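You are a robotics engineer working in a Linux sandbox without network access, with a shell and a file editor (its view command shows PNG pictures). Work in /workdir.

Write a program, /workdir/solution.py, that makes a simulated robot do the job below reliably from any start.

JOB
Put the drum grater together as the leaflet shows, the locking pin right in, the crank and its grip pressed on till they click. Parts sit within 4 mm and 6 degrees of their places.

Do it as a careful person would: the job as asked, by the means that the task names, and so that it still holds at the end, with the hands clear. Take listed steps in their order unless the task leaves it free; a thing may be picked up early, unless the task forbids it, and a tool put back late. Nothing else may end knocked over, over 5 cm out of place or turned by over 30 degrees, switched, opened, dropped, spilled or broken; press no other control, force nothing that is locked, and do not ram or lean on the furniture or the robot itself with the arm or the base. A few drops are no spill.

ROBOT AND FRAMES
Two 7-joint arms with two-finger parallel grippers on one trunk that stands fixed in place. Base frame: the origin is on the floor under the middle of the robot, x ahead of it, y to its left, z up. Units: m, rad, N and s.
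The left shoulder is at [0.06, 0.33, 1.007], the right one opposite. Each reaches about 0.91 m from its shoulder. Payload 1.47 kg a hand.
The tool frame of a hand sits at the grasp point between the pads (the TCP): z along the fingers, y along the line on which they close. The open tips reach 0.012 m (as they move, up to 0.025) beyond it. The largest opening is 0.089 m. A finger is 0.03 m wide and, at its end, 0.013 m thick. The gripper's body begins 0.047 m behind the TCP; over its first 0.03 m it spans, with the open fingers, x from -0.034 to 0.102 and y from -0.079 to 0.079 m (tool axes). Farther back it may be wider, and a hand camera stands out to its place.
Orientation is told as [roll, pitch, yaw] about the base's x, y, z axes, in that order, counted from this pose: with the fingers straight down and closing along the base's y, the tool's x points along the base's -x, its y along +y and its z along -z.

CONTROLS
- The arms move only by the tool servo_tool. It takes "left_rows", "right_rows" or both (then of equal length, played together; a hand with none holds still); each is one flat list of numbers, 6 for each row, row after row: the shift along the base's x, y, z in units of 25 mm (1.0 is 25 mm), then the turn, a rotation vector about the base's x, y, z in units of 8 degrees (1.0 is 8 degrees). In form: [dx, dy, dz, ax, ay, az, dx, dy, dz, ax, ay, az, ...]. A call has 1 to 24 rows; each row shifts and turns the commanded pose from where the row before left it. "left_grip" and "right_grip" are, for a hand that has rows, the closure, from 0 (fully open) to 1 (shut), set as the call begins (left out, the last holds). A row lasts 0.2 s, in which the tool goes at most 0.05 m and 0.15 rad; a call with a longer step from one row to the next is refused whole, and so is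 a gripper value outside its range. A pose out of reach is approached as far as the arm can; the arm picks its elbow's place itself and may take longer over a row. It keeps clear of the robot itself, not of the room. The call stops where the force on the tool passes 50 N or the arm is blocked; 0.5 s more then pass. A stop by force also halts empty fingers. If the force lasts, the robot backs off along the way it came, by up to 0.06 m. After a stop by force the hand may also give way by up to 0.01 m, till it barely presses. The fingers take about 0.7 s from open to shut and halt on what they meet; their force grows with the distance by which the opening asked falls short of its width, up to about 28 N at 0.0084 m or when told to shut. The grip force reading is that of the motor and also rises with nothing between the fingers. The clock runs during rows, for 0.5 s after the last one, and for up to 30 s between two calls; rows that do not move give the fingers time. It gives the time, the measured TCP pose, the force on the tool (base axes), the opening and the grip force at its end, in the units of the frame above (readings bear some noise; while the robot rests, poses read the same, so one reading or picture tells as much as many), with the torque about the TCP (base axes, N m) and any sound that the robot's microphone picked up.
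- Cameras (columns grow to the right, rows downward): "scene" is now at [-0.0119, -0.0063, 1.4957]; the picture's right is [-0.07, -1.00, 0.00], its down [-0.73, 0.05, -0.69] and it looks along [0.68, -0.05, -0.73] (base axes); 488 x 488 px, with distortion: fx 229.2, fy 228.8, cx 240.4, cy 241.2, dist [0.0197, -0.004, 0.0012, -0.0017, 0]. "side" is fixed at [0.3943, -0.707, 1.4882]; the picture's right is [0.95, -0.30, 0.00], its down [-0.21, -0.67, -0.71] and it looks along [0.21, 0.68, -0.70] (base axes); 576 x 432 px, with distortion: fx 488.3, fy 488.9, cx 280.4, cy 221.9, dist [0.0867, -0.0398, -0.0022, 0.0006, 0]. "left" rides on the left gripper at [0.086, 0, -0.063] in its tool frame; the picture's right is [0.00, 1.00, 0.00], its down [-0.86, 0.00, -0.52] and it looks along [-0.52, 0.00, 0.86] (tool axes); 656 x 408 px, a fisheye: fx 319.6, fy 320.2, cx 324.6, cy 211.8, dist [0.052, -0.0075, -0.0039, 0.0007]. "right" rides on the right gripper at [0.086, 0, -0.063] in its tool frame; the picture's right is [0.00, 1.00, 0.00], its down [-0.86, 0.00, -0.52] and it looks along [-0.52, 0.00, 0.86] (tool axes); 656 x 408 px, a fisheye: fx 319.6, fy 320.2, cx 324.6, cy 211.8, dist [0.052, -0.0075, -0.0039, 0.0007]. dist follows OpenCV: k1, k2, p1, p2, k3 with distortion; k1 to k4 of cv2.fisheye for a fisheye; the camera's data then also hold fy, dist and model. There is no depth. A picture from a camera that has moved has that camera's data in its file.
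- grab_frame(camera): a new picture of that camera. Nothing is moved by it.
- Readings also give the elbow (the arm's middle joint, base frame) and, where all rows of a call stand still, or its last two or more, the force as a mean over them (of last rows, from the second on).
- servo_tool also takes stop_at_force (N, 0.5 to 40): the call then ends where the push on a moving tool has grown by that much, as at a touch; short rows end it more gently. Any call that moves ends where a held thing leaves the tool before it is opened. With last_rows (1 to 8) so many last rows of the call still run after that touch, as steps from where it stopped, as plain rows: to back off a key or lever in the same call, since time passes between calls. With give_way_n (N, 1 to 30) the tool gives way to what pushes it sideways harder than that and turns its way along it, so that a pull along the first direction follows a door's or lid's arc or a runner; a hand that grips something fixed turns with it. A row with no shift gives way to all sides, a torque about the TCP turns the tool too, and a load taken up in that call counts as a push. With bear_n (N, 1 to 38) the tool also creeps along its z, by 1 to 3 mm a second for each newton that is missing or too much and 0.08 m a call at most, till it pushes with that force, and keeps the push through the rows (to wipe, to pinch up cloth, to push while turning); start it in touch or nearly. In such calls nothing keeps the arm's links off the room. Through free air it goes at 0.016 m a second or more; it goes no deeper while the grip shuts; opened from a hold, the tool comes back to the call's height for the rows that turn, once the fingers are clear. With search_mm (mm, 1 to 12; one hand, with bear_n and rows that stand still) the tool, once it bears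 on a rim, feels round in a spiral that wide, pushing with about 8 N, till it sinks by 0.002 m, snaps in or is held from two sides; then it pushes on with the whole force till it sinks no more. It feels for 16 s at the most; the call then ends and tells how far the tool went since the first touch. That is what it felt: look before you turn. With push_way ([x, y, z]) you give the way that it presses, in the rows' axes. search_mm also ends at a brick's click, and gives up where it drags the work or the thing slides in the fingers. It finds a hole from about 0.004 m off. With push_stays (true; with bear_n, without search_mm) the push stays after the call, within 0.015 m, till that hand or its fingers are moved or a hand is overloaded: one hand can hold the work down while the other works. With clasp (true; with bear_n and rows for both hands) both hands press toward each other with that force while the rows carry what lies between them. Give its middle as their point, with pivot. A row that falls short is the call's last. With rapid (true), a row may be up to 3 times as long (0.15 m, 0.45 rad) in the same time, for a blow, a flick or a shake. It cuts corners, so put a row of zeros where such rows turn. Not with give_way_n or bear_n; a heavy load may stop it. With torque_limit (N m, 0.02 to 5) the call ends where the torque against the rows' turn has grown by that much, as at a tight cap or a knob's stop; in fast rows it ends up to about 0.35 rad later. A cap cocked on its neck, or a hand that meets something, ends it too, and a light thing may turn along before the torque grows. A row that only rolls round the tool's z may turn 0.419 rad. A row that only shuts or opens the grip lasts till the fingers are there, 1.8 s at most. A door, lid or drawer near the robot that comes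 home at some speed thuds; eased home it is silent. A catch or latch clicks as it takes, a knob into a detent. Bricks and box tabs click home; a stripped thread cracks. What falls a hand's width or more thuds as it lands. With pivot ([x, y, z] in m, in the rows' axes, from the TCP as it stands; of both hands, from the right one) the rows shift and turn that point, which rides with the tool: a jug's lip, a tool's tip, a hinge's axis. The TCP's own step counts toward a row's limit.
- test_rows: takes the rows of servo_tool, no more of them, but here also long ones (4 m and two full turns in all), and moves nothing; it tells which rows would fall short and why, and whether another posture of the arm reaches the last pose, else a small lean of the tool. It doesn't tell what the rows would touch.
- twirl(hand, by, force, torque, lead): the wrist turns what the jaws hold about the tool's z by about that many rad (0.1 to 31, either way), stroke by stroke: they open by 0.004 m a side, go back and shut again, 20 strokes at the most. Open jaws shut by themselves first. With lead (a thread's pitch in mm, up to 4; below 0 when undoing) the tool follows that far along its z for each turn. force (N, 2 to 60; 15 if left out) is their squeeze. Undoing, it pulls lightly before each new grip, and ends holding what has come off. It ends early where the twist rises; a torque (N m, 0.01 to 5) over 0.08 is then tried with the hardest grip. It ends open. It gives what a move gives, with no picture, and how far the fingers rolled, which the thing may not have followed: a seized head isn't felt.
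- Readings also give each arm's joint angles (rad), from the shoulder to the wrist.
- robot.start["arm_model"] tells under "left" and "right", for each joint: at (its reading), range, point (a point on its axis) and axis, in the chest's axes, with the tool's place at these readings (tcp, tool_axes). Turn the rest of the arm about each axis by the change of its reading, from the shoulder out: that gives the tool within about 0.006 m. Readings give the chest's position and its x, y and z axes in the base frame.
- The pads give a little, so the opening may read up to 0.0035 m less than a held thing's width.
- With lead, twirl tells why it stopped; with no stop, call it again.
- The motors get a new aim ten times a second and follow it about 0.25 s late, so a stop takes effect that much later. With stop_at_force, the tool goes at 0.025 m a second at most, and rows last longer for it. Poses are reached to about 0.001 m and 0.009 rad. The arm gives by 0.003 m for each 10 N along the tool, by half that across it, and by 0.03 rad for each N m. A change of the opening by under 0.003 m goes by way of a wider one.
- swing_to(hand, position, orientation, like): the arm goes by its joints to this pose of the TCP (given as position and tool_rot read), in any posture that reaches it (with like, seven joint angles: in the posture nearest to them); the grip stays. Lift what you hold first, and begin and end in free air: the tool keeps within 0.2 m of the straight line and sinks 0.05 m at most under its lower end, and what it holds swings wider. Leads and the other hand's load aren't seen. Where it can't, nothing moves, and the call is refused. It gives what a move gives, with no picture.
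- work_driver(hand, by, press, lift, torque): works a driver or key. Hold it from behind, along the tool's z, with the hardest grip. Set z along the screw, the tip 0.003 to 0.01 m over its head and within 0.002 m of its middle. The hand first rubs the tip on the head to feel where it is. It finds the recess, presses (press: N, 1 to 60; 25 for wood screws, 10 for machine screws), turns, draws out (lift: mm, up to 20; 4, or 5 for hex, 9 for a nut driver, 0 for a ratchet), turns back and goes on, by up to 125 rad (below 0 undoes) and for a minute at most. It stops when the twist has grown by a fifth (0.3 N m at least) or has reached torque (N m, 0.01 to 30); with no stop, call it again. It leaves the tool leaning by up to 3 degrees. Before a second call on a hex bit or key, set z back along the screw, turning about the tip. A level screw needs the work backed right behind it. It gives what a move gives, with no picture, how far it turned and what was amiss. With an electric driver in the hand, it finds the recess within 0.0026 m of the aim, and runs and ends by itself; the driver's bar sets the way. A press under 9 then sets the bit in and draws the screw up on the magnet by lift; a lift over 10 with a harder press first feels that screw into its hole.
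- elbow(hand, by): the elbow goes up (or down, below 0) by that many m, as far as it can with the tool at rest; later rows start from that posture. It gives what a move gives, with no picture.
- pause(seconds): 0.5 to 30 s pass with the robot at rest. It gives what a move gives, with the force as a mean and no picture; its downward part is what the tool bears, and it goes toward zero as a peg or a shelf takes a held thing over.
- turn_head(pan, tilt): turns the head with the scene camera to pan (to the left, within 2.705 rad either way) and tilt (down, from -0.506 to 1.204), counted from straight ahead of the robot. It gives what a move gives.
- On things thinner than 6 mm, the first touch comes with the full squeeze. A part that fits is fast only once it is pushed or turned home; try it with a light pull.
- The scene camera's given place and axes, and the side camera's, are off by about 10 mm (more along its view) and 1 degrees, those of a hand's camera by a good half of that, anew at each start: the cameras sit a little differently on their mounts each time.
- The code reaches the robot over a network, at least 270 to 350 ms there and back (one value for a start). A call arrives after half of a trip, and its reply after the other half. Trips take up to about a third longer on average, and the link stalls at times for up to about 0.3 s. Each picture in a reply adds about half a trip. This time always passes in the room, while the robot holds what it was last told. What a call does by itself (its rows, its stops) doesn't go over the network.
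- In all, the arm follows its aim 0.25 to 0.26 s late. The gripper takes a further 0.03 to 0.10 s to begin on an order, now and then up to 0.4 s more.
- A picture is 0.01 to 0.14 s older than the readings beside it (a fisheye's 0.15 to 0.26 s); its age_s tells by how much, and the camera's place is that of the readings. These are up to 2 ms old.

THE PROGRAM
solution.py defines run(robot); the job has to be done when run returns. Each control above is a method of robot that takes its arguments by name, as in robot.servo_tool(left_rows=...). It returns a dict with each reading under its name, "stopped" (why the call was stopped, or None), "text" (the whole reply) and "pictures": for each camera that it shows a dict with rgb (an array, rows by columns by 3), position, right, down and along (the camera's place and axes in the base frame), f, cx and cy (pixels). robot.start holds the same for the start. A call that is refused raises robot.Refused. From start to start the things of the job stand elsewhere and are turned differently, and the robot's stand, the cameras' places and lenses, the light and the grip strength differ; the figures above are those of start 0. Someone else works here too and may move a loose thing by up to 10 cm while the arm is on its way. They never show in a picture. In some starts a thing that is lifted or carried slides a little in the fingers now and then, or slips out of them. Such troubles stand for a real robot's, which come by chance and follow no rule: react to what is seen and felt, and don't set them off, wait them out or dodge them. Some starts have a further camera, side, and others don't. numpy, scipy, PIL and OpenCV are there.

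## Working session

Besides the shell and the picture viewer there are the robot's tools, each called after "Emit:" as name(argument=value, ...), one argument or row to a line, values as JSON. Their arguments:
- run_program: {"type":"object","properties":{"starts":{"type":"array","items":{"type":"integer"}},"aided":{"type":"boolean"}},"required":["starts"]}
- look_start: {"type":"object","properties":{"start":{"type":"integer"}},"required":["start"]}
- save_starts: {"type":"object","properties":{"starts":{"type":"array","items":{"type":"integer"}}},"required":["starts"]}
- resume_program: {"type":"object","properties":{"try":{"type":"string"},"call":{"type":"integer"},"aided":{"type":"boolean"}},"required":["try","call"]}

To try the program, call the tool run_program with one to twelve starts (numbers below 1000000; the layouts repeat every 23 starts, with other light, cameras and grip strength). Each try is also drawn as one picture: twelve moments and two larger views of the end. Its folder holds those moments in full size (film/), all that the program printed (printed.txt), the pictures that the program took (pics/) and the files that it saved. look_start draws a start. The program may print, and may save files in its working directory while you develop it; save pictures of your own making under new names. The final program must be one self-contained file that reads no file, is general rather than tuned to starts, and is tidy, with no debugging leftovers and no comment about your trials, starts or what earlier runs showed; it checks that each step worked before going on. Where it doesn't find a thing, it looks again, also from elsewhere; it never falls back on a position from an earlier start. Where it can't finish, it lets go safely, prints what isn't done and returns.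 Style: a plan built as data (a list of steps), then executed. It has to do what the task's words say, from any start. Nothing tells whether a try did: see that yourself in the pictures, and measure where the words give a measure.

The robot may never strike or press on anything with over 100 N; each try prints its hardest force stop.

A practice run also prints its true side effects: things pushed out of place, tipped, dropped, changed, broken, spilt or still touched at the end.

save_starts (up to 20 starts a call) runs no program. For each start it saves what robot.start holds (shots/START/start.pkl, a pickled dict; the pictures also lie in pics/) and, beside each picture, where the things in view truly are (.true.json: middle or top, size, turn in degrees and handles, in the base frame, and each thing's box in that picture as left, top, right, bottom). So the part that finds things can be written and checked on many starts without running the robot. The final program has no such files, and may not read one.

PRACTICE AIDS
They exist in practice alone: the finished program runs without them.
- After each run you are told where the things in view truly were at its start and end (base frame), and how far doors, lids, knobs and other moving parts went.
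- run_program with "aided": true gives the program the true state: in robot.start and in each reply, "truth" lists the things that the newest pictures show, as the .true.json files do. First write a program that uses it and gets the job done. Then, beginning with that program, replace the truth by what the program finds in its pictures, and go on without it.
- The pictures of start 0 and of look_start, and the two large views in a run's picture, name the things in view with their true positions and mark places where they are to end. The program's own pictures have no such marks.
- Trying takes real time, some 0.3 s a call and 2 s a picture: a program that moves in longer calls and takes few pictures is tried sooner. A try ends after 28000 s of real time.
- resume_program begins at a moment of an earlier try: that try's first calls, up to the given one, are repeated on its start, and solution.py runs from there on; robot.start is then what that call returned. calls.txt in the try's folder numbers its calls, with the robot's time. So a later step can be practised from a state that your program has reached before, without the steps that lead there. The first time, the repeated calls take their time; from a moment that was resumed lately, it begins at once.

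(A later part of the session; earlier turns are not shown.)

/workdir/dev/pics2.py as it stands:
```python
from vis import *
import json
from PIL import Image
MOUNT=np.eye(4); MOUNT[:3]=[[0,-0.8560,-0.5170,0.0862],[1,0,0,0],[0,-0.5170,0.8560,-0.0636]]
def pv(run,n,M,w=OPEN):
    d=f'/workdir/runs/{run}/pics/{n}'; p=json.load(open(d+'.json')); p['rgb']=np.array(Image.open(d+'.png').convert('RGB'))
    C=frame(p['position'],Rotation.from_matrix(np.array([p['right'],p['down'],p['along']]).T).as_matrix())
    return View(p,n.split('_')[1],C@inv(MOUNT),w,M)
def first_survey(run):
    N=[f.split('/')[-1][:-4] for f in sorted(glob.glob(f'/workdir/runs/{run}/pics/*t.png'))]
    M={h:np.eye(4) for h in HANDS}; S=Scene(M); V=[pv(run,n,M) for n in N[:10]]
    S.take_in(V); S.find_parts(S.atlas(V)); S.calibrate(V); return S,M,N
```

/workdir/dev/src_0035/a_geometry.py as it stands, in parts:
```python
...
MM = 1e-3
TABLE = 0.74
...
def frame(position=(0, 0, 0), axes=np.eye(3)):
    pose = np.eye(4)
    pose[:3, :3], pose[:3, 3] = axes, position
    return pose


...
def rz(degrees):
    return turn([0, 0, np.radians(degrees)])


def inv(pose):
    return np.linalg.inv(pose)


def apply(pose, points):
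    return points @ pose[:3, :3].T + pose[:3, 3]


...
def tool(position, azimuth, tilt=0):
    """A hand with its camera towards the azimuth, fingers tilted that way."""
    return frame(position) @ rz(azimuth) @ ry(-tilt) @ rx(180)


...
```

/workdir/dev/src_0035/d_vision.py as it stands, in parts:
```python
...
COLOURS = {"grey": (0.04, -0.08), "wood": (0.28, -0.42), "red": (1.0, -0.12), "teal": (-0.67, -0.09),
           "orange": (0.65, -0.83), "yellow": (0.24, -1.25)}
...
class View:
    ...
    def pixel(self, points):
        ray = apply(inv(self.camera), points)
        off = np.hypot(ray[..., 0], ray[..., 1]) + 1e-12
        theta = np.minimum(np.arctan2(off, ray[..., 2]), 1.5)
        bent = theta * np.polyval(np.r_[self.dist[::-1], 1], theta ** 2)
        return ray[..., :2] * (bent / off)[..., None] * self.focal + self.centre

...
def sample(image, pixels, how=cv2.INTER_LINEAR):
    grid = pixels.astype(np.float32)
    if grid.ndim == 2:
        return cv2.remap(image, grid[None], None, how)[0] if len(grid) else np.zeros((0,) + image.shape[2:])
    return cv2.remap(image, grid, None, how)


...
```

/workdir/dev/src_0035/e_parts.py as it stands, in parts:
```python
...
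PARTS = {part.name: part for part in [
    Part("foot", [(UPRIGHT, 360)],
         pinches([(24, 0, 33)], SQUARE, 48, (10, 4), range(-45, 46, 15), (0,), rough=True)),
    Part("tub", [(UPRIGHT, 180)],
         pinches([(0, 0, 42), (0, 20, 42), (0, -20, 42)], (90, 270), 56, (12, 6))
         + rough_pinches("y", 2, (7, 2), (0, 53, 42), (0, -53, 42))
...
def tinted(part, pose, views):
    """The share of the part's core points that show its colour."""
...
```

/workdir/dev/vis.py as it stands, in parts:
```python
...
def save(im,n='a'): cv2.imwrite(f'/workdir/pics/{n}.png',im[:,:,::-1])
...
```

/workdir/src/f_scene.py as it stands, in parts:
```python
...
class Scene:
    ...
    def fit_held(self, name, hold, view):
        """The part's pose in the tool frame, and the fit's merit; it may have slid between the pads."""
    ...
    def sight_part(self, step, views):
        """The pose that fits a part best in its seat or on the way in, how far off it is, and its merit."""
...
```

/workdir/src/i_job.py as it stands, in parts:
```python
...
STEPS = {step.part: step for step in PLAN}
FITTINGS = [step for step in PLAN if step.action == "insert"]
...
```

View /workdir/pics/a.png

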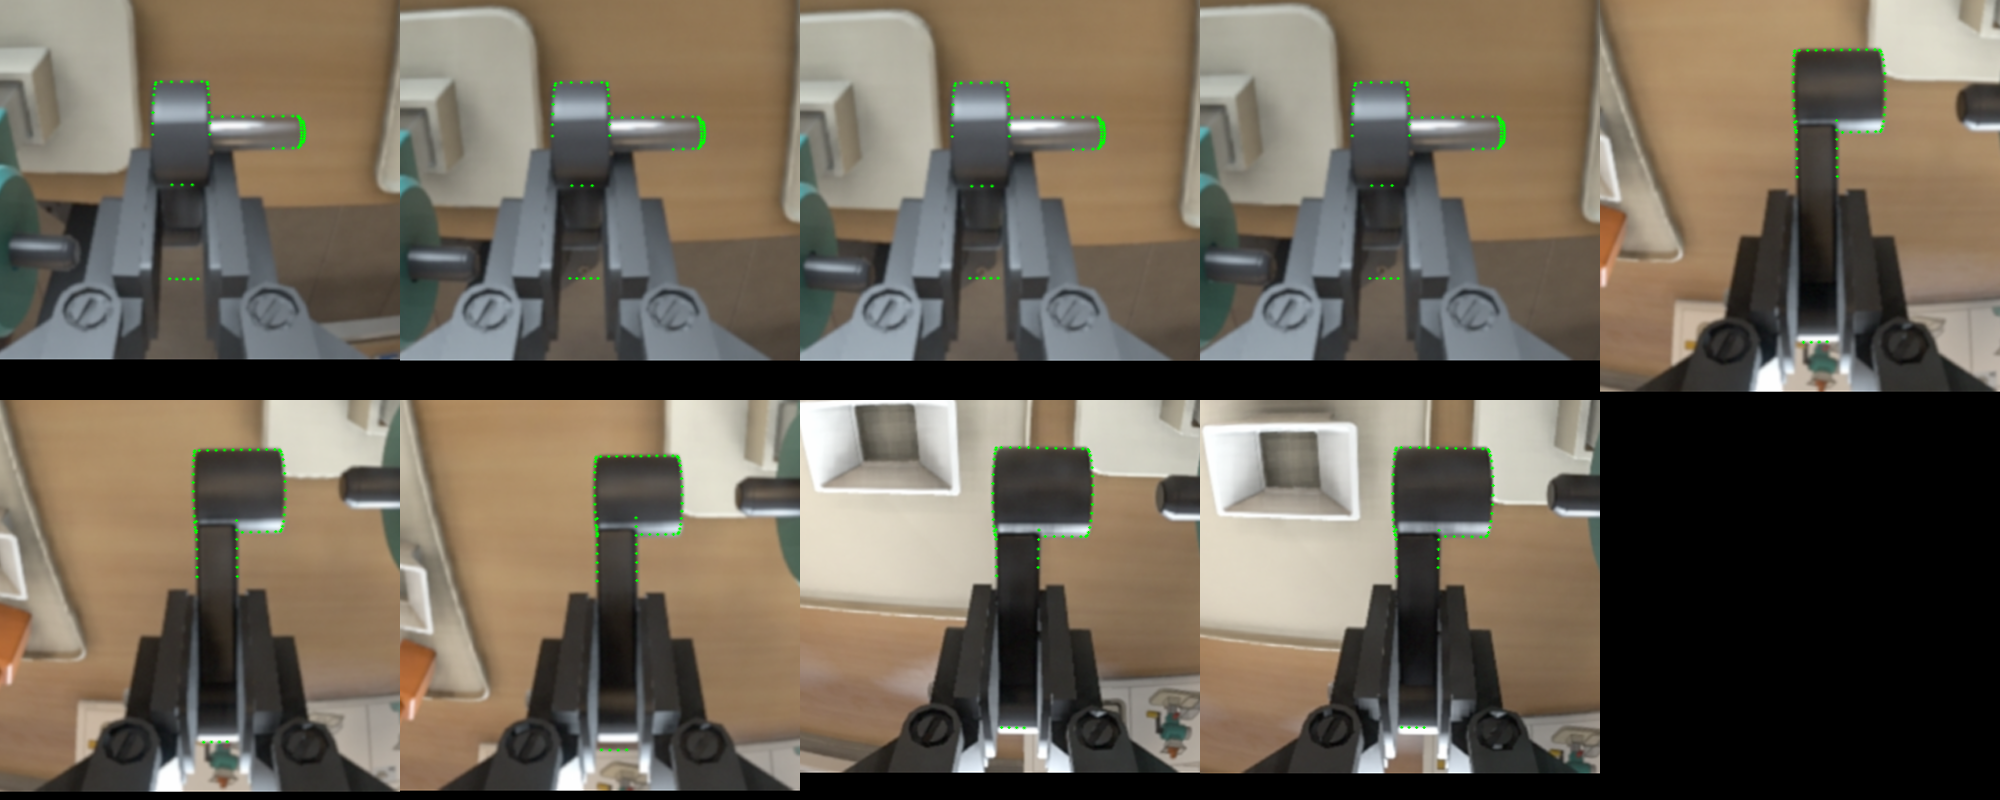

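Emit:
run_program(
  starts=[126,127,128,129,130],
)

```text
start 126: the program ran to its end; ended at 1396 s after 712 calls; force stops 0; side effects: none; picture: runs/042_start126/film.png
truly, at the start (base frame, m): grater foot middle [0.5, -0.023, 0.762], turned -81.0 degrees; catch tub middle [0.677, 0.314, 0.769], turned -35.0 degrees; grater column middle [0.463, 0.363, 0.792], turned 161.0 degrees; grater housing middle [0.628, -0.358, 0.804], turned -145.0 degrees; locking pin middle [0.486, 0.187, 0.752], turned -97.0 degrees; grater drum middle [0.572, 0.258, 0.767], turned 3.0 degrees; feed hopper middle [0.703, -0.018, 0.757], turned -150.0 degrees; food pusher middle [0.667, -0.178, 0.781], turned 128.0 degrees; grater crank middle [0.5, -0.368, 0.756], turned -1.0 degrees; crank grip middle [0.477, -0.465, 0.756], turned 89.0 degrees; crank tray middle [0.593, -0.407, 0.746], turned -91.0 degrees; drum tray middle [0.587, 0.251, 0.746], turned -97.0 degrees
truly, at the end (base frame, m): grater foot middle [0.5, -0.023, 0.762], turned -81.0 degrees; catch tub middle [0.491, 0.033, 0.781], turned -81.0 degrees; grater column middle [0.504, -0.047, 0.804], turned 99.0 degrees; grater housing middle [0.504, -0.046, 0.88], turned -81.0 degrees; locking pin middle [0.488, -0.049, 0.835], turned -81.0 degrees; grater drum middle [0.504, -0.044, 0.885], turned -171.0 degrees; feed hopper middle [0.504, -0.047, 0.944], turned -81.0 degrees; food pusher middle [0.503, -0.047, 0.949], turned -171.0 degrees; grater crank middle [0.516, -0.115, 0.854], turned -9.0 degrees; crank grip middle [0.519, -0.135, 0.823], turned 9.0 degrees; crank tray middle [0.594, -0.407, 0.746], turned -91.0 degrees; drum tray middle [0.587, 0.25, 0.746], turned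 -97.0 degrees
Setback with the crank straight down: it does not stay there
Setback with the crank straight down: it does not stay there
Setback with the crank straight down: it does not stay there
Setback with the crank straight down: it does not stay there
Setback with the pusher: the pusher was not found
The grater is put together.

start 127: the program ran to its end; ended at 754 s after 379 calls; force stops 0; side effects: none; picture: runs/042_start127/film.png
truly, at the start (base frame, m): grater foot middle [0.57, -0.101, 0.762], turned -99.0 degrees; catch tub middle [0.766, 0.262, 0.769], turned -9.0 degrees; grater column middle [0.546, 0.238, 0.792], turned -9.0 degrees; grater housing middle [0.732, 0.004, 0.8], turned -50.0 degrees; locking pin middle [0.589, 0.161, 0.752], turned -76.0 degrees; grater drum middle [0.644, 0.258, 0.767], turned 74.0 degrees; feed hopper middle [0.741, -0.142, 0.757], turned -68.0 degrees; food pusher middle [0.59, -0.446, 0.785], turned 97.0 degrees; grater crank middle [0.53, -0.365, 0.756], turned -1.0 degrees; crank grip middle [0.508, -0.462, 0.756], turned 87.0 degrees; crank tray middle [0.624, -0.404, 0.746], turned -91.0 degrees; drum tray middle [0.66, 0.256, 0.746], turned -76.0 degrees
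truly, at the end (base frame, m): grater foot middle [0.57, -0.101, 0.762], turned -99.0 degrees; catch tub middle [0.579, -0.043, 0.781], turned -99.0 degrees; grater column middle [0.566, -0.125, 0.804], turned -99.0 degrees; grater housing middle [0.567, -0.124, 0.88], turned -99.0 degrees; locking pin middle [0.55, -0.122, 0.835], turned -98.0 degrees; grater drum middle [0.566, -0.122, 0.885], turned 171.0 degrees; feed hopper middle [0.566, -0.125, 0.944], turned -99.0 degrees; food pusher middle [0.568, -0.125, 0.949], turned 172.0 degrees; grater crank middle [0.557, -0.193, 0.854], turned -11.0 degrees; crank grip middle [0.555, -0.213, 0.823], turned -9.0 degrees; crank tray middle [0.624, -0.404, 0.746], turned -91.0 degrees; drum tray middle [0.66, 0.256, 0.746], turned -76.0 degrees
The grater is put together.

start 128: the program ran to its end; ended at 818 s after 387 calls; force stops 0; side effects: none; picture: runs/042_start128/film.png
truly, at the start (base frame, m): grater foot middle [0.591, -0.107, 0.762], turned 150.0 degrees; catch tub middle [0.747, 0.265, 0.769], turned 163.0 degrees; grater column middle [0.639, 0.298, 0.792], turned -96.0 degrees; grater housing middle [0.77, -0.146, 0.8], turned 88.0 degrees; locking pin middle [0.555, 0.108, 0.752], turned -86.0 degrees; grater drum middle [0.626, 0.193, 0.767], turned 103.0 degrees; feed hopper middle [0.72, -0.377, 0.761], turned 174.0 degrees; food pusher middle [0.661, -0.484, 0.785], turned 115.0 degrees; grater crank middle [0.564, -0.446, 0.756], turned 13.0 degrees; crank grip middle [0.566, -0.545, 0.756], turned 102.0 degrees; drum tray middle [0.642, 0.189, 0.746], turned -86.0 degrees; crank tray middle [0.664, -0.46, 0.746], turned -77.0 degrees
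truly, at the end (base frame, m): grater foot middle [0.56, -0.079, 0.762], turned -95.0 degrees; catch tub middle [0.565, -0.022, 0.781], turned 85.0 degrees; grater column middle [0.558, -0.104, 0.804], turned -95.0 degrees; grater housing middle [0.559, -0.103, 0.88], turned -94.0 degrees; locking pin middle [0.542, -0.102, 0.835], turned -94.0 degrees; grater drum middle [0.559, -0.101, 0.885], turned 176.0 degrees; feed hopper middle [0.558, -0.103, 0.944], turned -94.0 degrees; food pusher middle [0.558, -0.103, 0.949], turned 175.0 degrees; grater crank middle [0.554, -0.172, 0.854], turned -69.0 degrees; crank grip middle [0.552, -0.192, 0.823], turned 176.0 degrees; crank tray middle [0.666, -0.459, 0.746], turned -76.0 degrees; drum tray middle [0.642, 0.187, 0.746], turned -86.0 degrees
The grater is put together.

start 129: the program ran to its end; ended at 1314 s after 633 calls; force stops 0; side effects: none; picture: runs/042_start129/film.png
truly, at the start (base frame, m): grater foot middle [0.669, -0.046, 0.762], turned -80.0 degrees; catch tub middle [0.718, 0.12, 0.765], turned 80.0 degrees; grater column middle [0.574, 0.324, 0.792], turned 101.0 degrees; grater housing middle [0.783, -0.41, 0.804], turned 62.0 degrees; locking pin middle [0.559, 0.217, 0.752], turned -89.0 degrees; grater drum middle [0.635, 0.298, 0.767], turned 59.0 degrees; feed hopper middle [0.825, -0.074, 0.757], turned 34.0 degrees; food pusher middle [0.498, -0.084, 0.781], turned 61.0 degrees; grater crank middle [0.561, -0.331, 0.756], turned 10.0 degrees; crank grip middle [0.557, -0.43, 0.756], turned 104.0 degrees; drum tray middle [0.65, 0.292, 0.746], turned -89.0 degrees; crank tray middle [0.66, -0.352, 0.746], turned -80.0 degrees
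truly, at the end (base frame, m): grater foot middle [0.611, -0.035, 0.762], turned -92.0 degrees; catch tub middle [0.613, 0.027, 0.785], turned 88.0 degrees; grater column middle [0.613, -0.001, 0.788], turned 88.0 degrees; grater housing middle [0.783, -0.41, 0.804], turned 62.0 degrees; locking pin middle [0.54, 0.138, 0.752], turned 6.0 degrees; grater drum middle [0.603, 0.231, 0.768], turned 178.0 degrees; feed hopper middle [0.825, -0.074, 0.757], turned 34.0 degrees; food pusher middle [0.498, -0.084, 0.781], turned 61.0 degrees; grater crank middle [0.561, -0.331, 0.756], turned 10.0 degrees; crank grip middle [0.557, -0.43, 0.756], turned 104.0 degrees; crank tray middle [0.66, -0.352, 0.746], turned -80.0 degrees; drum tray middle [0.619, 0.224, 0.746], turned -87.0 degrees
Setback with the column: the part slipped in the left hand
Setback with the column: the column is not where it was
Setback with the column: the parts keep being in the way
Setback with the column: the column is not where it was
Setback with the column: the column is not where it was
Setback with the column: the column is not where it was
Not done: column, housing, pin, drum, crank, grip, drum right in, pin right in, hopper, pusher, crank straight down, look at the top, look at the sides

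start 130: the program ran to its end; ended at 936 s after 459 calls; force stops 0; side effects: none; picture: runs/042_start130/film.png
truly, at the start (base frame, m): grater foot middle [0.729, 0.124, 0.762], turned -38.0 degrees; catch tub middle [0.756, 0.353, 0.769], turned -177.0 degrees; grater column middle [0.537, 0.018, 0.788], turned -74.0 degrees; grater housing middle [0.795, -0.056, 0.8], turned 15.0 degrees; locking pin middle [0.587, 0.309, 0.752], turned -89.0 degrees; grater drum middle [0.663, 0.39, 0.767], turned 89.0 degrees; feed hopper middle [0.825, -0.231, 0.761], turned -54.0 degrees; food pusher middle [0.733, -0.322, 0.785], turned -177.0 degrees; grater crank middle [0.601, -0.177, 0.756], turned 0.0 degrees; crank grip middle [0.58, -0.274, 0.756], turned 90.0 degrees; drum tray middle [0.678, 0.385, 0.746], turned -89.0 degrees; crank tray middle [0.695, -0.214, 0.746], turned -90.0 degrees
truly, at the end (base frame, m): grater foot middle [0.637, 0.049, 0.762], turned -85.0 degrees; catch tub middle [0.633, 0.106, 0.781], turned 95.0 degrees; grater column middle [0.639, 0.024, 0.804], turned -85.0 degrees; grater housing middle [0.639, 0.025, 0.88], turned -85.0 degrees; locking pin middle [0.623, 0.023, 0.835], turned -85.0 degrees; grater drum middle [0.639, 0.027, 0.885], turned -175.0 degrees; feed hopper middle [0.64, 0.024, 0.944], turned 95.0 degrees; food pusher middle [0.64, 0.024, 0.949], turned -85.0 degrees; grater crank middle [0.645, -0.044, 0.854], turned 4.0 degrees; crank grip middle [0.647, -0.064, 0.823], turned 5.0 degrees; drum tray middle [0.678, 0.386, 0.746], turned -89.0 degrees; crank tray middle [0.695, -0.215, 0.746], turned -90.0 degrees
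Setback with the pusher: the pusher can't be made out in the fingers
The grater is put together.
```

```bash
cd /workdir; cat <<'E' | python dev/endchk.py
126;500 -23 762 -81;491 33 781 -81;504 -47 804 99;504 -46 880 -81;488 -49 835 -81;504 -44 885 -171;504 -47 944 -81;503 -47 949 -171;516 -115 854;519 -135 823 9
127;570 -101 762 -99;579 -43 781 -99;566 -125 804 -99;567 -124 880 -99;550 -122 835 -98;566 -122 885 171;566 -125 944 -99;568 -125 949 172;557 -193 854;555 -213 823 -9
128;560 -79 762 -95;565 -22 781 85;558 -104 804 -95;559 -103 880 -94;542 -102 835 -94;559 -101 885 176;558 -103 944 -94;558 -103 949 175;554 -172 854;552 -192 823 176
130;637 49 762 -85;633 106 781 95;639 24 804 -85;639 25 880 -85;623 23 835 -85;639 27 885 -175;640 24 944 95;640 24 949 -85;645 -44 854;647 -64 823 5
E
for s in 129 126 130; do ls runs/042_start$s/pics | grep png | sed 's/.png//;s/_left/l/;s/_right/r/' | tr '\n' ' '; echo; done
```

```text
126 tub 1.3mm/0°, column 0.4mm/0°, housing 0.7mm/0°, pin 1.1mm/0°, drum 1.8mm/0°, hopper 0.4mm/0°, pusher 0.8mm/0°, crank 1.6mm/0°, grip 1.6mm/0°
127 tub 0.7mm/0°, column 0.4mm/0°, housing 1.0mm/0°, pin 1.6mm/1°, drum 1.8mm/0°, hopper 0.4mm/0°, pusher 1.8mm/1°, crank 1.9mm/0°, grip 3.1mm/0°
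128 tub 0.8mm/0°, column 1.1mm/0°, housing 1.1mm/1°, pin 1.2mm/1°, drum 1.4mm/1°, hopper 0.1mm/1°, pusher 0.1mm/0°, crank 2.3mm/0°, grip 2.3mm/1°
130 tub 1.3mm/0°, column 1.1mm/0°, housing 0.1mm/0°, pin 1.5mm/0°, drum 1.0mm/0°, hopper 1.4mm/0°, pusher 1.4mm/0°, crank 0.7mm/0°, grip 1.1mm/0°
000l 000r 000_scene 000_side 007l 008r 015l 016r 024l 025r 033l 034r 041r 048r 057r 066l 071l 077l 082l 085l 092l 098l 103l 107l 117l 118r 125l 126r 132l 133r 140l 141r 149l 150r 164l 174l 183r 187r 195l 203r 211l 212r 217l 218r 224l 225r 231l 232r 238l 242l 249r 253r 262l 268l 272l 277l 280l 290l 296l 301l 306l 311l 316l 319l 323l 329l 332l 343l 349l 356l 359l 369l 376l 377r 385l 386r 393l 394r 401l 402r 409l 410r 423l 432l 444r 448r 459l 469l 479l 480r 490l 492r 502l 503r 514l 515r 525l 534l 542r 546r 554l 559l 565l 566r 572l 573r 578l 579r 586l 587r 594l 595r 608l 612l 623r 632r 645l 649l 654l 659l 662l 673l 678l 683l 
000l 000r 000_scene 000_side 007l 008r 015l 016r 023l 024r 031l 032r 040l 044l 053l 062l 068l 072l 079l 088l 096r 100r 107r 116r 126l 129l 138l 149l 156l 160l 168l 179l 185r 189r 200l 205r 219r 224r 228r 232r 239r 252r 259l 276r 287r 290r 297r 303r 308r 312r 317r 320r 326r 331r 337r 344r 351r 359r 365l 366r 372l 373r 378l 380r 385l 386r 393l 394r 403l 407l 414r 418r 423r 430r 437r 445r 452l 453r 458l 459r 465l 466r 471l 472r 478l 482l 488r 492r 496r 504r 511r 518r 525l 526r 532l 533r 540l 541r 547l 548r 555l 556r 565l 569l 576r 580r 584r 592r 599r 606r 613l 614r 620l 621r 627l 628r 635l 636r 641l 645l 652r 656r 662l 663r 669l 670r 676l 677r 683l 684r 691l 692r 701l 705l 712r 716r 720r 727r 735r 739r 743r 750l 754l 760r 764r 
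000l 000r 000_scene 000_side 012l 013r 019l 020r 028l 029r 038l 039r 046l 050l 060l 065l 072l 081l 088l 092l 100l 106l 110l 114l 120l 131l 136l 140l 148l 151l 160l 166l 169l 177l 186l 191l 195l 203l 215l 224r 228r 238l 244r 265r 271r 275r 279r 286r 295r 301l 315l 331r 334r 342r 349r 354r 358r 362r 366r 369r 375r 388l 389r 394l 395r 400l 401r 408l 409r 416l 417r 430r 433r 440r 446r 451r 458r 462r 466r 478l 487l 500r 504r 
```

View /workdir/runs/042_start129/film.png

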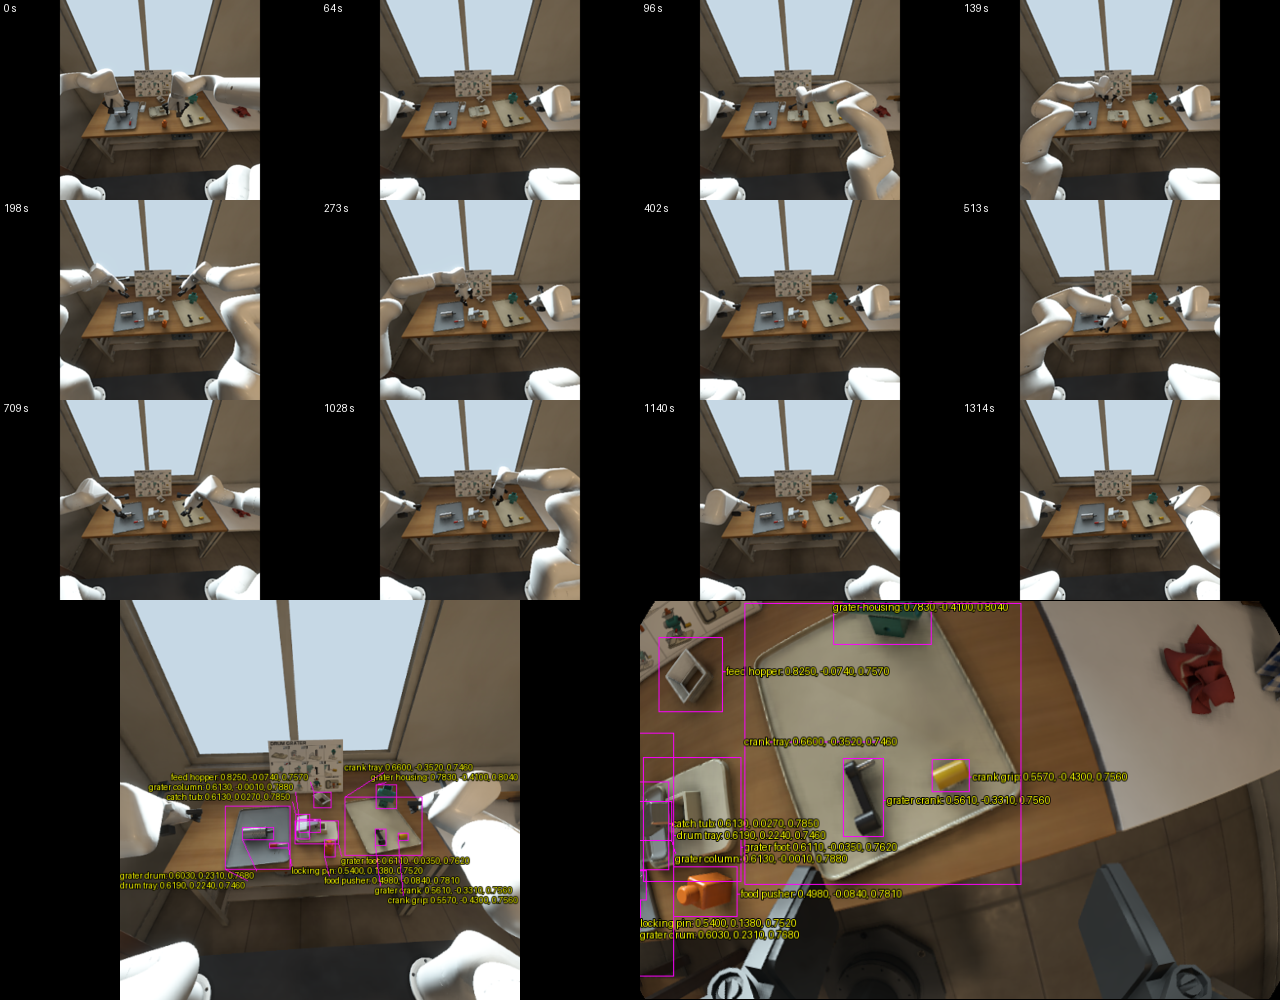

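```bash
cd /workdir; cat > dev/m2.py <<'E'
import sys,glob
from PIL import Image,ImageDraw
run=sys.argv[1]; cols=int(sys.argv[2]); N=sys.argv[3:]; W=1800//cols; H=W*408//656
im=Image.new('RGB',(cols*W,H*((len(N)+cols-1)//cols)))
for i,n in enumerate(N):
    f=glob.glob(f'/workdir/runs/{run}/pics/{n[:3]}_{n[3:]}*.png')[0]; a=Image.open(f).convert('RGB').resize((W,H),Image.LANCZOS); ImageDraw.Draw(a).text((4,4),n,fill=(255,255,0)); im.paste(a,(W*(i%cols),H*(i//cols)))
im.save('/workdir/pics/a.png')
E
python dev/m2.py 042_start129 4 092l 098l 103l 107l 117l 118r 125l 126r 164l 174l 183r 187r 195l 203r 238l 242l 262l 268l 272l 277l
```

```text
(no output)
```

View /workdir/pics/a.png

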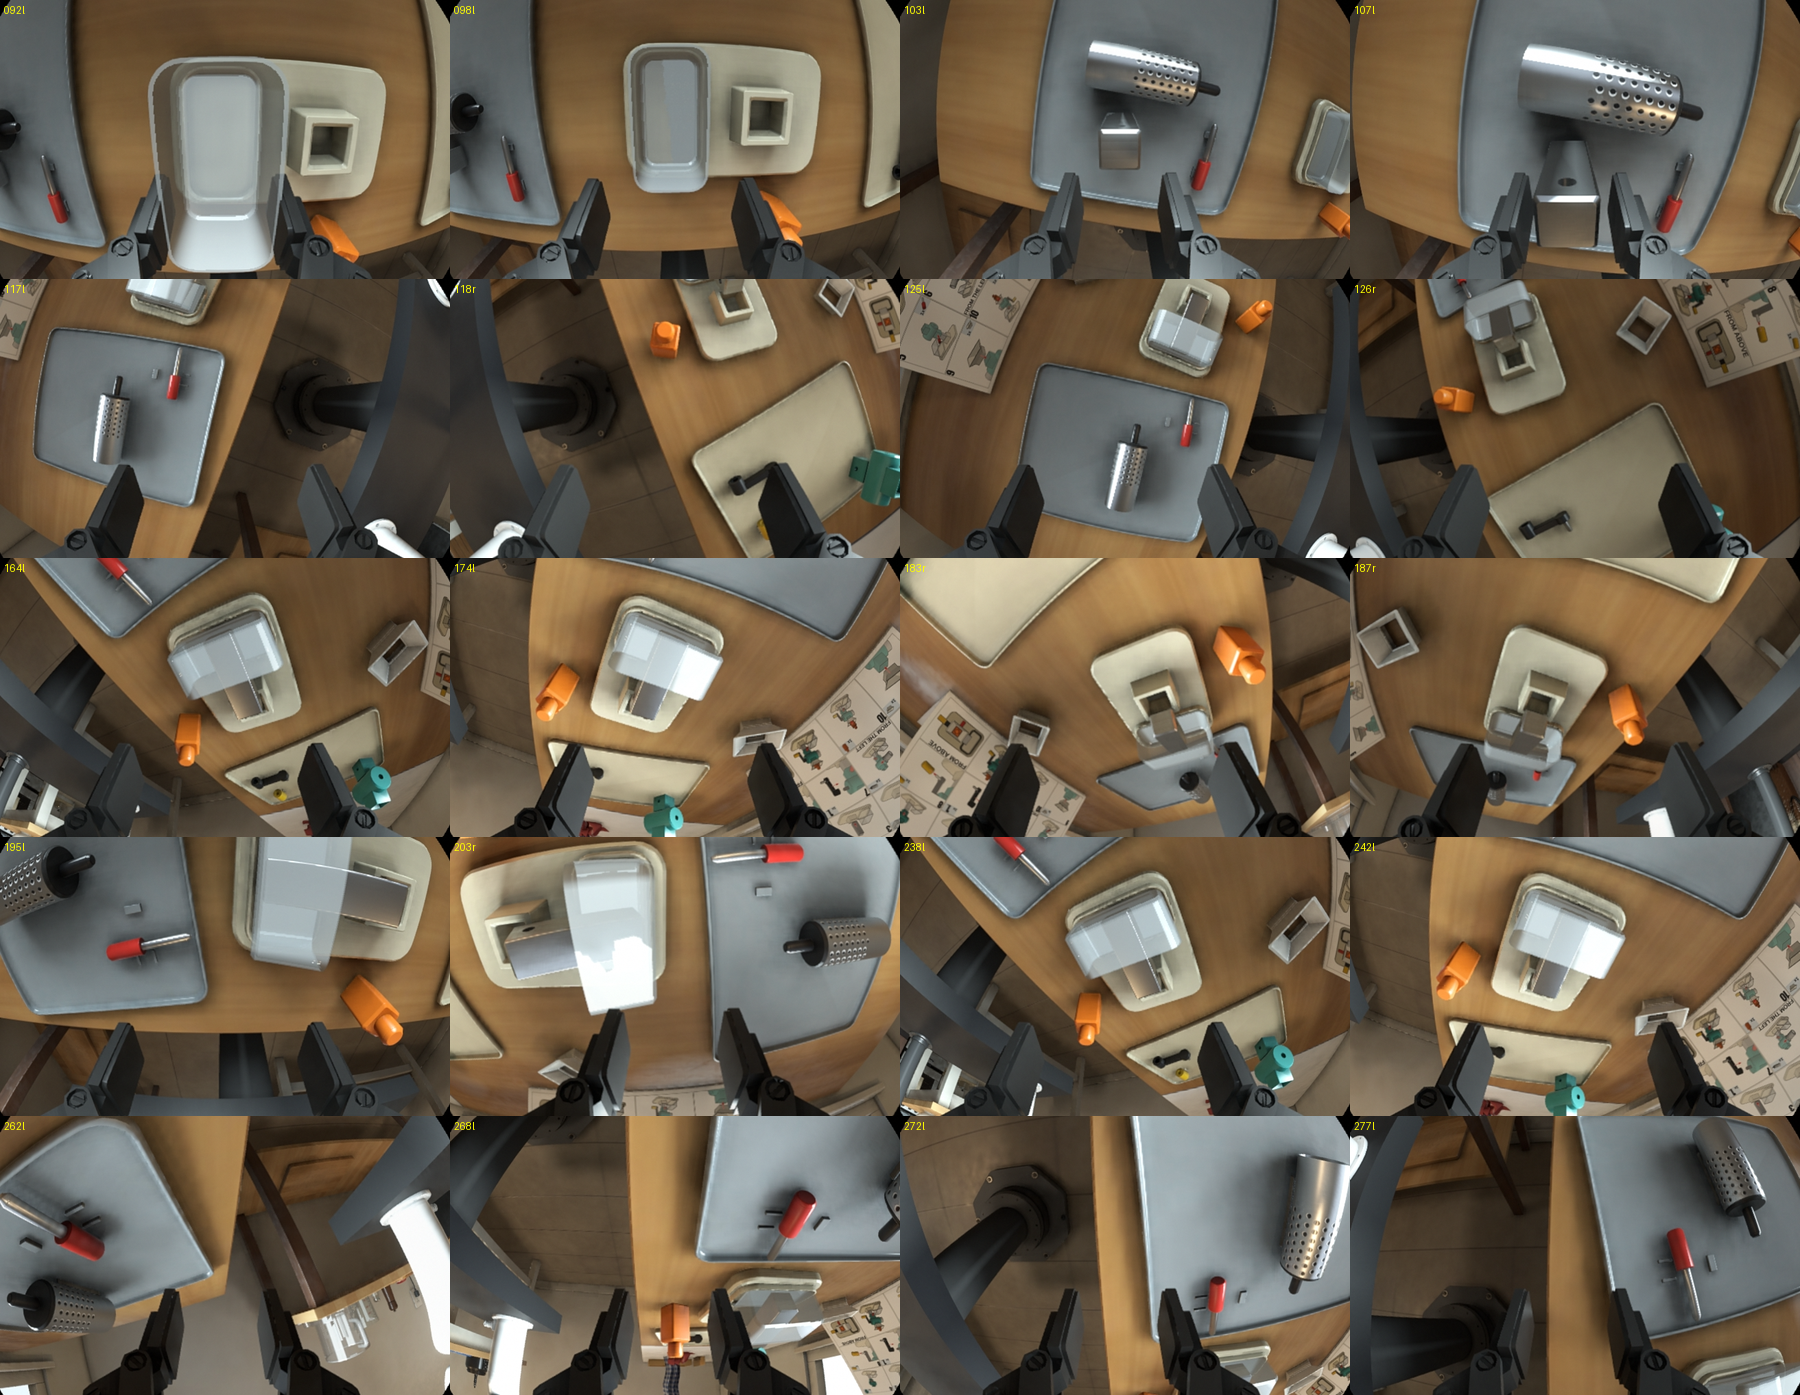

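```bash
cd /workdir; python dev/m2.py 042_start126 4 331r 337r 344r 351r 359r 423r 430r 437r 445r 727r 735r 739r; cp pics/a.png pics/b.png; python dev/m2.py 042_start130 3 358r 362r 366r 369r 375r 430r 433r 440r 446r
```

```text
(no output)
```

View /workdir/pics/b.png

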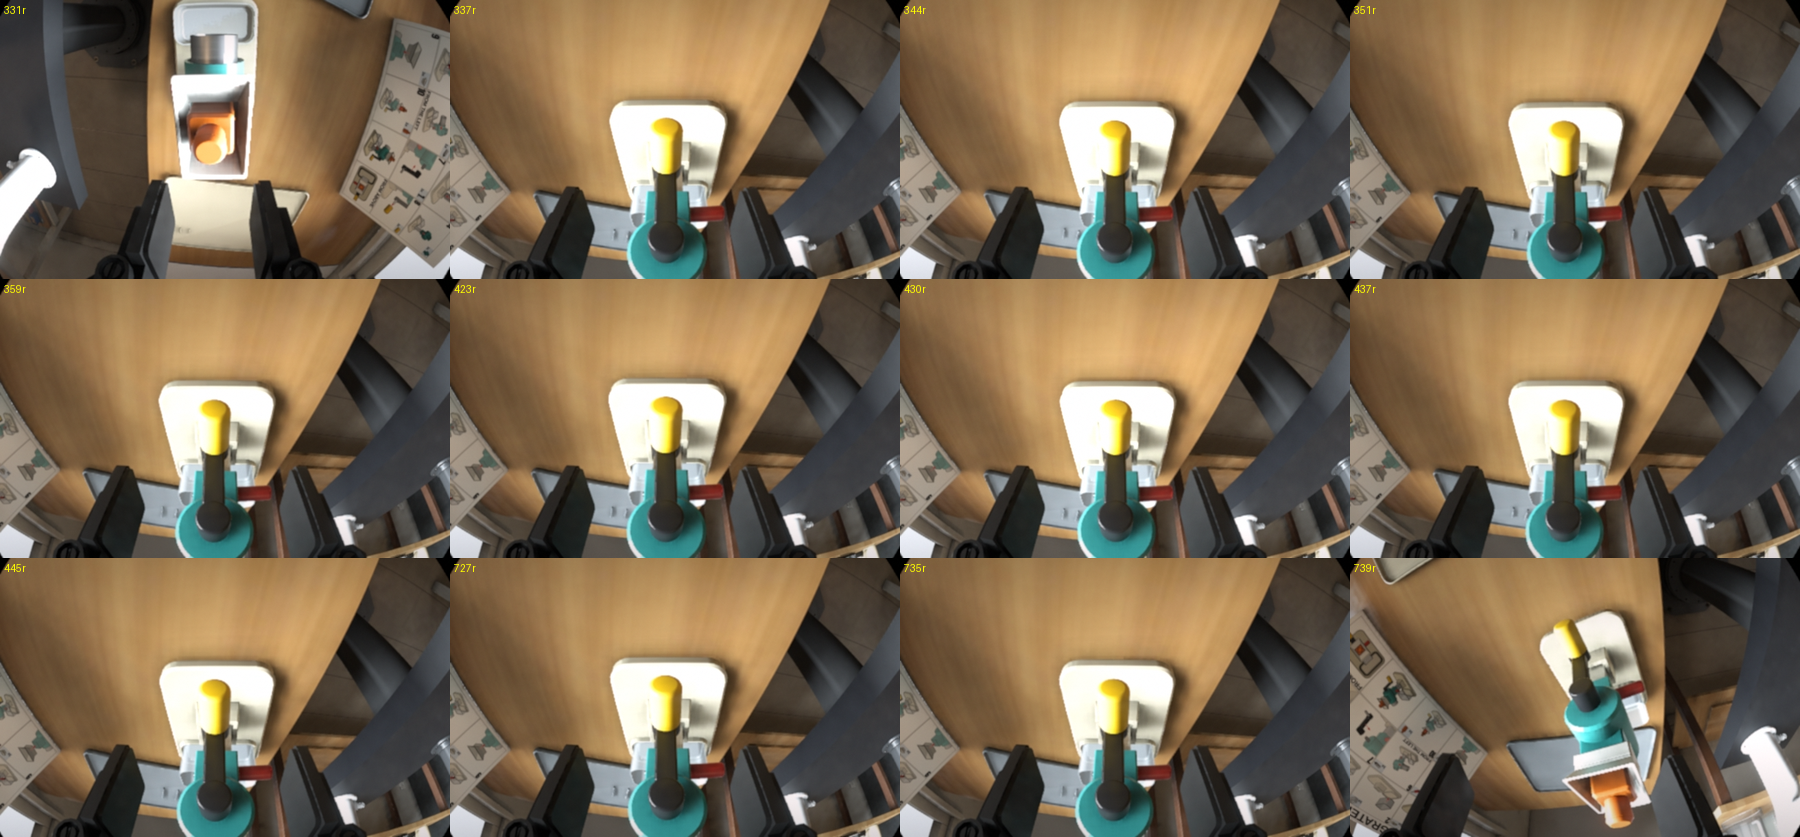

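View /workdir/pics/a.png

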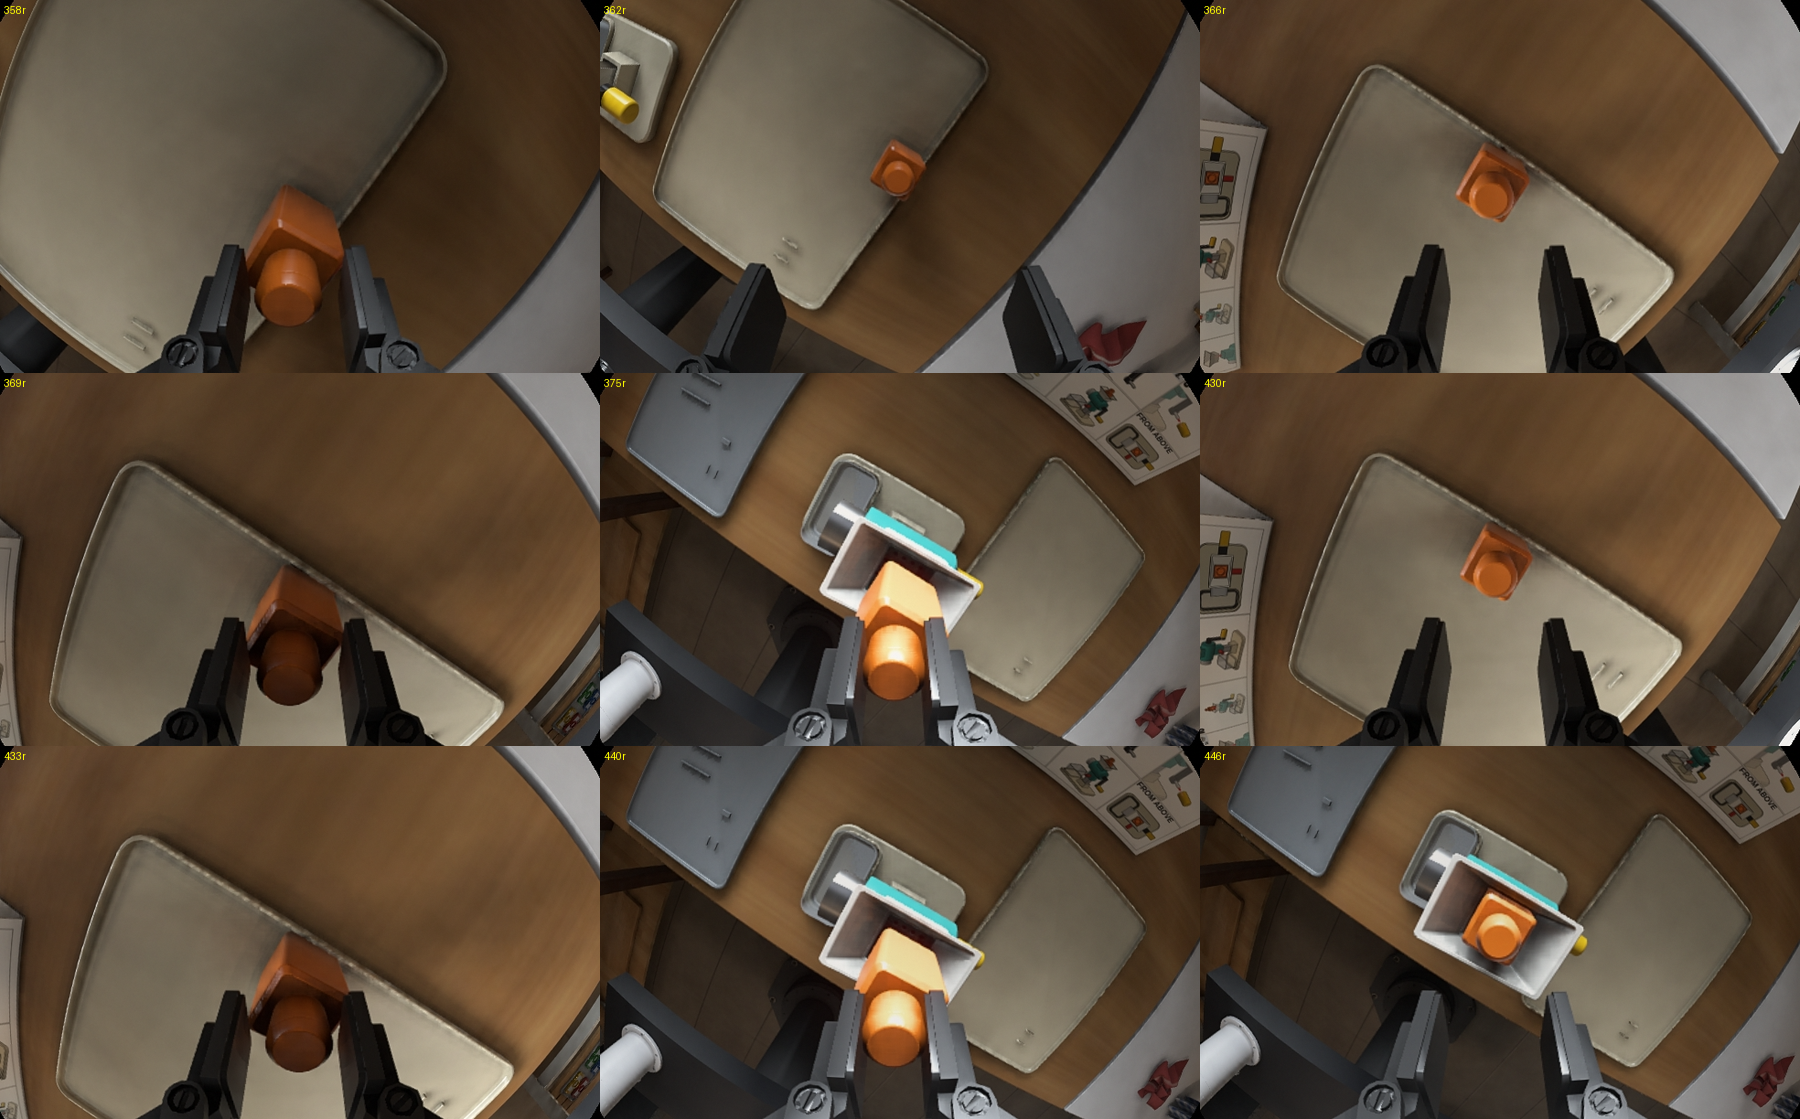

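```bash
cd /workdir/dev; cat > t84.py <<'E'
from pics2 import *
def cores(part,pose,v):
    px=v.pixel(apply(pose,np.array(part.cores)*MM)); rgb=(sample(v.tone,px)/22)**2-20
    return [(tuple(c.round().astype(int).tolist()),list(COLOURS)[k]) for c,k in zip(rgb,sample(v.colours,px,cv2.INTER_NEAREST))]
def assembled(run,foot,upto):
    S,M,N=first_survey(run)
    for st in FITTINGS:
        S.seats[st.part]=st.home; S.poses.pop(st.part,None)
        if st.part==upto: break
    S.poses['foot']=frame([*foot[:2],TABLE])@rz(foot[2]); return S,M
if sys.argv[1]=='0':
    run='042_start126'; S,M=assembled(run,(.5,-.023,-81),'pusher')
    for n in ('344_right','351_right','359_right','437_right','735_right'):
        v=pv(run,n,M,0.07); pose,off,b=S.sight_part(STEPS['grip'],[v]); print(n,round(b,2),tinted(PARTS['grip'],pose,[v]),(inv(S.poses['foot'])@pose-STEPS['grip'].home)[:3,3]*1e3,cores(PARTS['grip'],pose,v))
    for ns in (['403_left','407_left','414_right','418_right'],['641_left','645_left','652_right','656_right'],['701_left','705_left','712_right','716_right'],['739_right','743_right']):
        V=[pv(run,n,M) for n in ns]
        for p in ('pusher','hopper','pin','grip','crank','drum','tub'):
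            pose,off,b=S.sight_part(STEPS[p],V); print(ns[0],p,round(b,2),round(tinted(PARTS[p],pose,V),2),round(off*1e3,1), [cores(PARTS[p],pose,v)[-1] for v in V] if p=='pusher' else '')
else:
    run='042_start130'; S,M=assembled(run,(.637,.049,-85),'hopper'); part=PARTS['pusher']
    for n in ('375_right','440_right'):
        v=pv(run,n,M,0.023); best=max(((S.fit_held('pusher',inv(g.pose),v),g) for g in part.grasps if g.cost==0 and not g.rough and g.pose[2,2]<-.99 and abs(g.pose[0,0])>.4 and g.pose[0,0]>0),key=lambda r:r[0][1])
        (hold,m),g=best; print(n,round(m,2),tinted(part,v.tool@hold,[v]),cores(part,v.tool@hold,v))
E
export OMP_NUM_THREADS=1 OPENBLAS_NUM_THREADS=1; python t84.py 0 > /tmp/a0 2>&1 & python t84.py 1 > /tmp/a1 2>&1; wait; cat /tmp/a0 /tmp/a1
```

```text
344_right 0.37 0.3333333333333333 [-7.9  0.9  0.5] [((255, 254, 132), 'wood'), ((255, 251, 71), 'yellow'), ((255, 255, 138), 'wood')]
351_right 0.45 0.3333333333333333 [-8.4  0.6  0.2] [((255, 255, 122), 'wood'), ((255, 239, 63), 'yellow'), ((255, 255, 123), 'wood')]
359_right 0.44 0.3333333333333333 [-8.4  0.4  0.2] [((255, 255, 121), 'wood'), ((255, 240, 64), 'yellow'), ((255, 255, 121), 'wood')]
437_right 0.44 0.3333333333333333 [-8.4  0.3  0.3] [((255, 255, 122), 'wood'), ((255, 239, 65), 'yellow'), ((255, 255, 124), 'wood')]
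735_right 0.55 0.6666666666666666 [-8.4  0.9  0.2] [((255, 254, 115), 'wood'), ((255, 235, 62), 'yellow'), ((255, 254, 112), 'yellow')]
403_left pusher 0.5 0.33 0.9 [((162, 91, 42), 'orange'), ((111, 64, 39), 'wood'), ((215, 117, 49), 'orange'), ((255, 193, 105), 'wood')]
403_left hopper 0.65 1 1.0 
403_left pin 0.64 0.5 1.3 
403_left grip 0.58 0.5 2.9 
403_left crank 0.57 0.42 2.3 
403_left drum 0.72 1 1.8 
403_left tub 0.68 1 1.6 
641_left pusher 0.49 0.33 1.4 [((157, 88, 40), 'orange'), ((102, 60, 37), 'wood'), ((220, 122, 53), 'orange'), ((255, 179, 98), 'wood')]
641_left hopper 0.64 1 1.0 
641_left pin 0.61 0.5 1.2 
641_left grip 0.6 0.5 3.0 
641_left crank 0.56 0.42 2.4 
641_left drum 0.71 1 1.6 
641_left tub 0.67 1 1.4 
701_left pusher 0.49 0.33 1.3 [((171, 96, 43), 'orange'), ((95, 56, 38), 'wood'), ((202, 110, 46), 'orange'), ((237, 165, 89), 'wood')]
701_left hopper 0.64 1 1.0 
701_left pin 0.64 0.5 1.3 
701_left grip 0.6 0.5 3.0 
701_left crank 0.55 0.42 2.4 
701_left drum 0.72 1 2.1 
701_left tub 0.68 1 1.4 
739_right pusher 0.61 0.5 1.5 [((204, 117, 52), 'orange'), ((238, 167, 90), 'wood')]
739_right hopper 0.63 1 0.9 
739_right pin 0.59 0.5 1.2 
739_right grip 0.7 1.0 2.8 
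739_right crank 0.6 0.5 2.3 
739_right drum 0.43 1 64.5 
739_right tub 0.66 1 1.0 
375_right 0.33 0.0 [((246, 221, 161), 'wood'), ((245, 176, 102), 'wood'), ((248, 222, 175), 'grey')]
440_right 0.47 0.6666666666666666 [((234, 216, 159), 'grey'), ((165, 72, 20), 'orange'), ((184, 99, 37), 'orange')]
```

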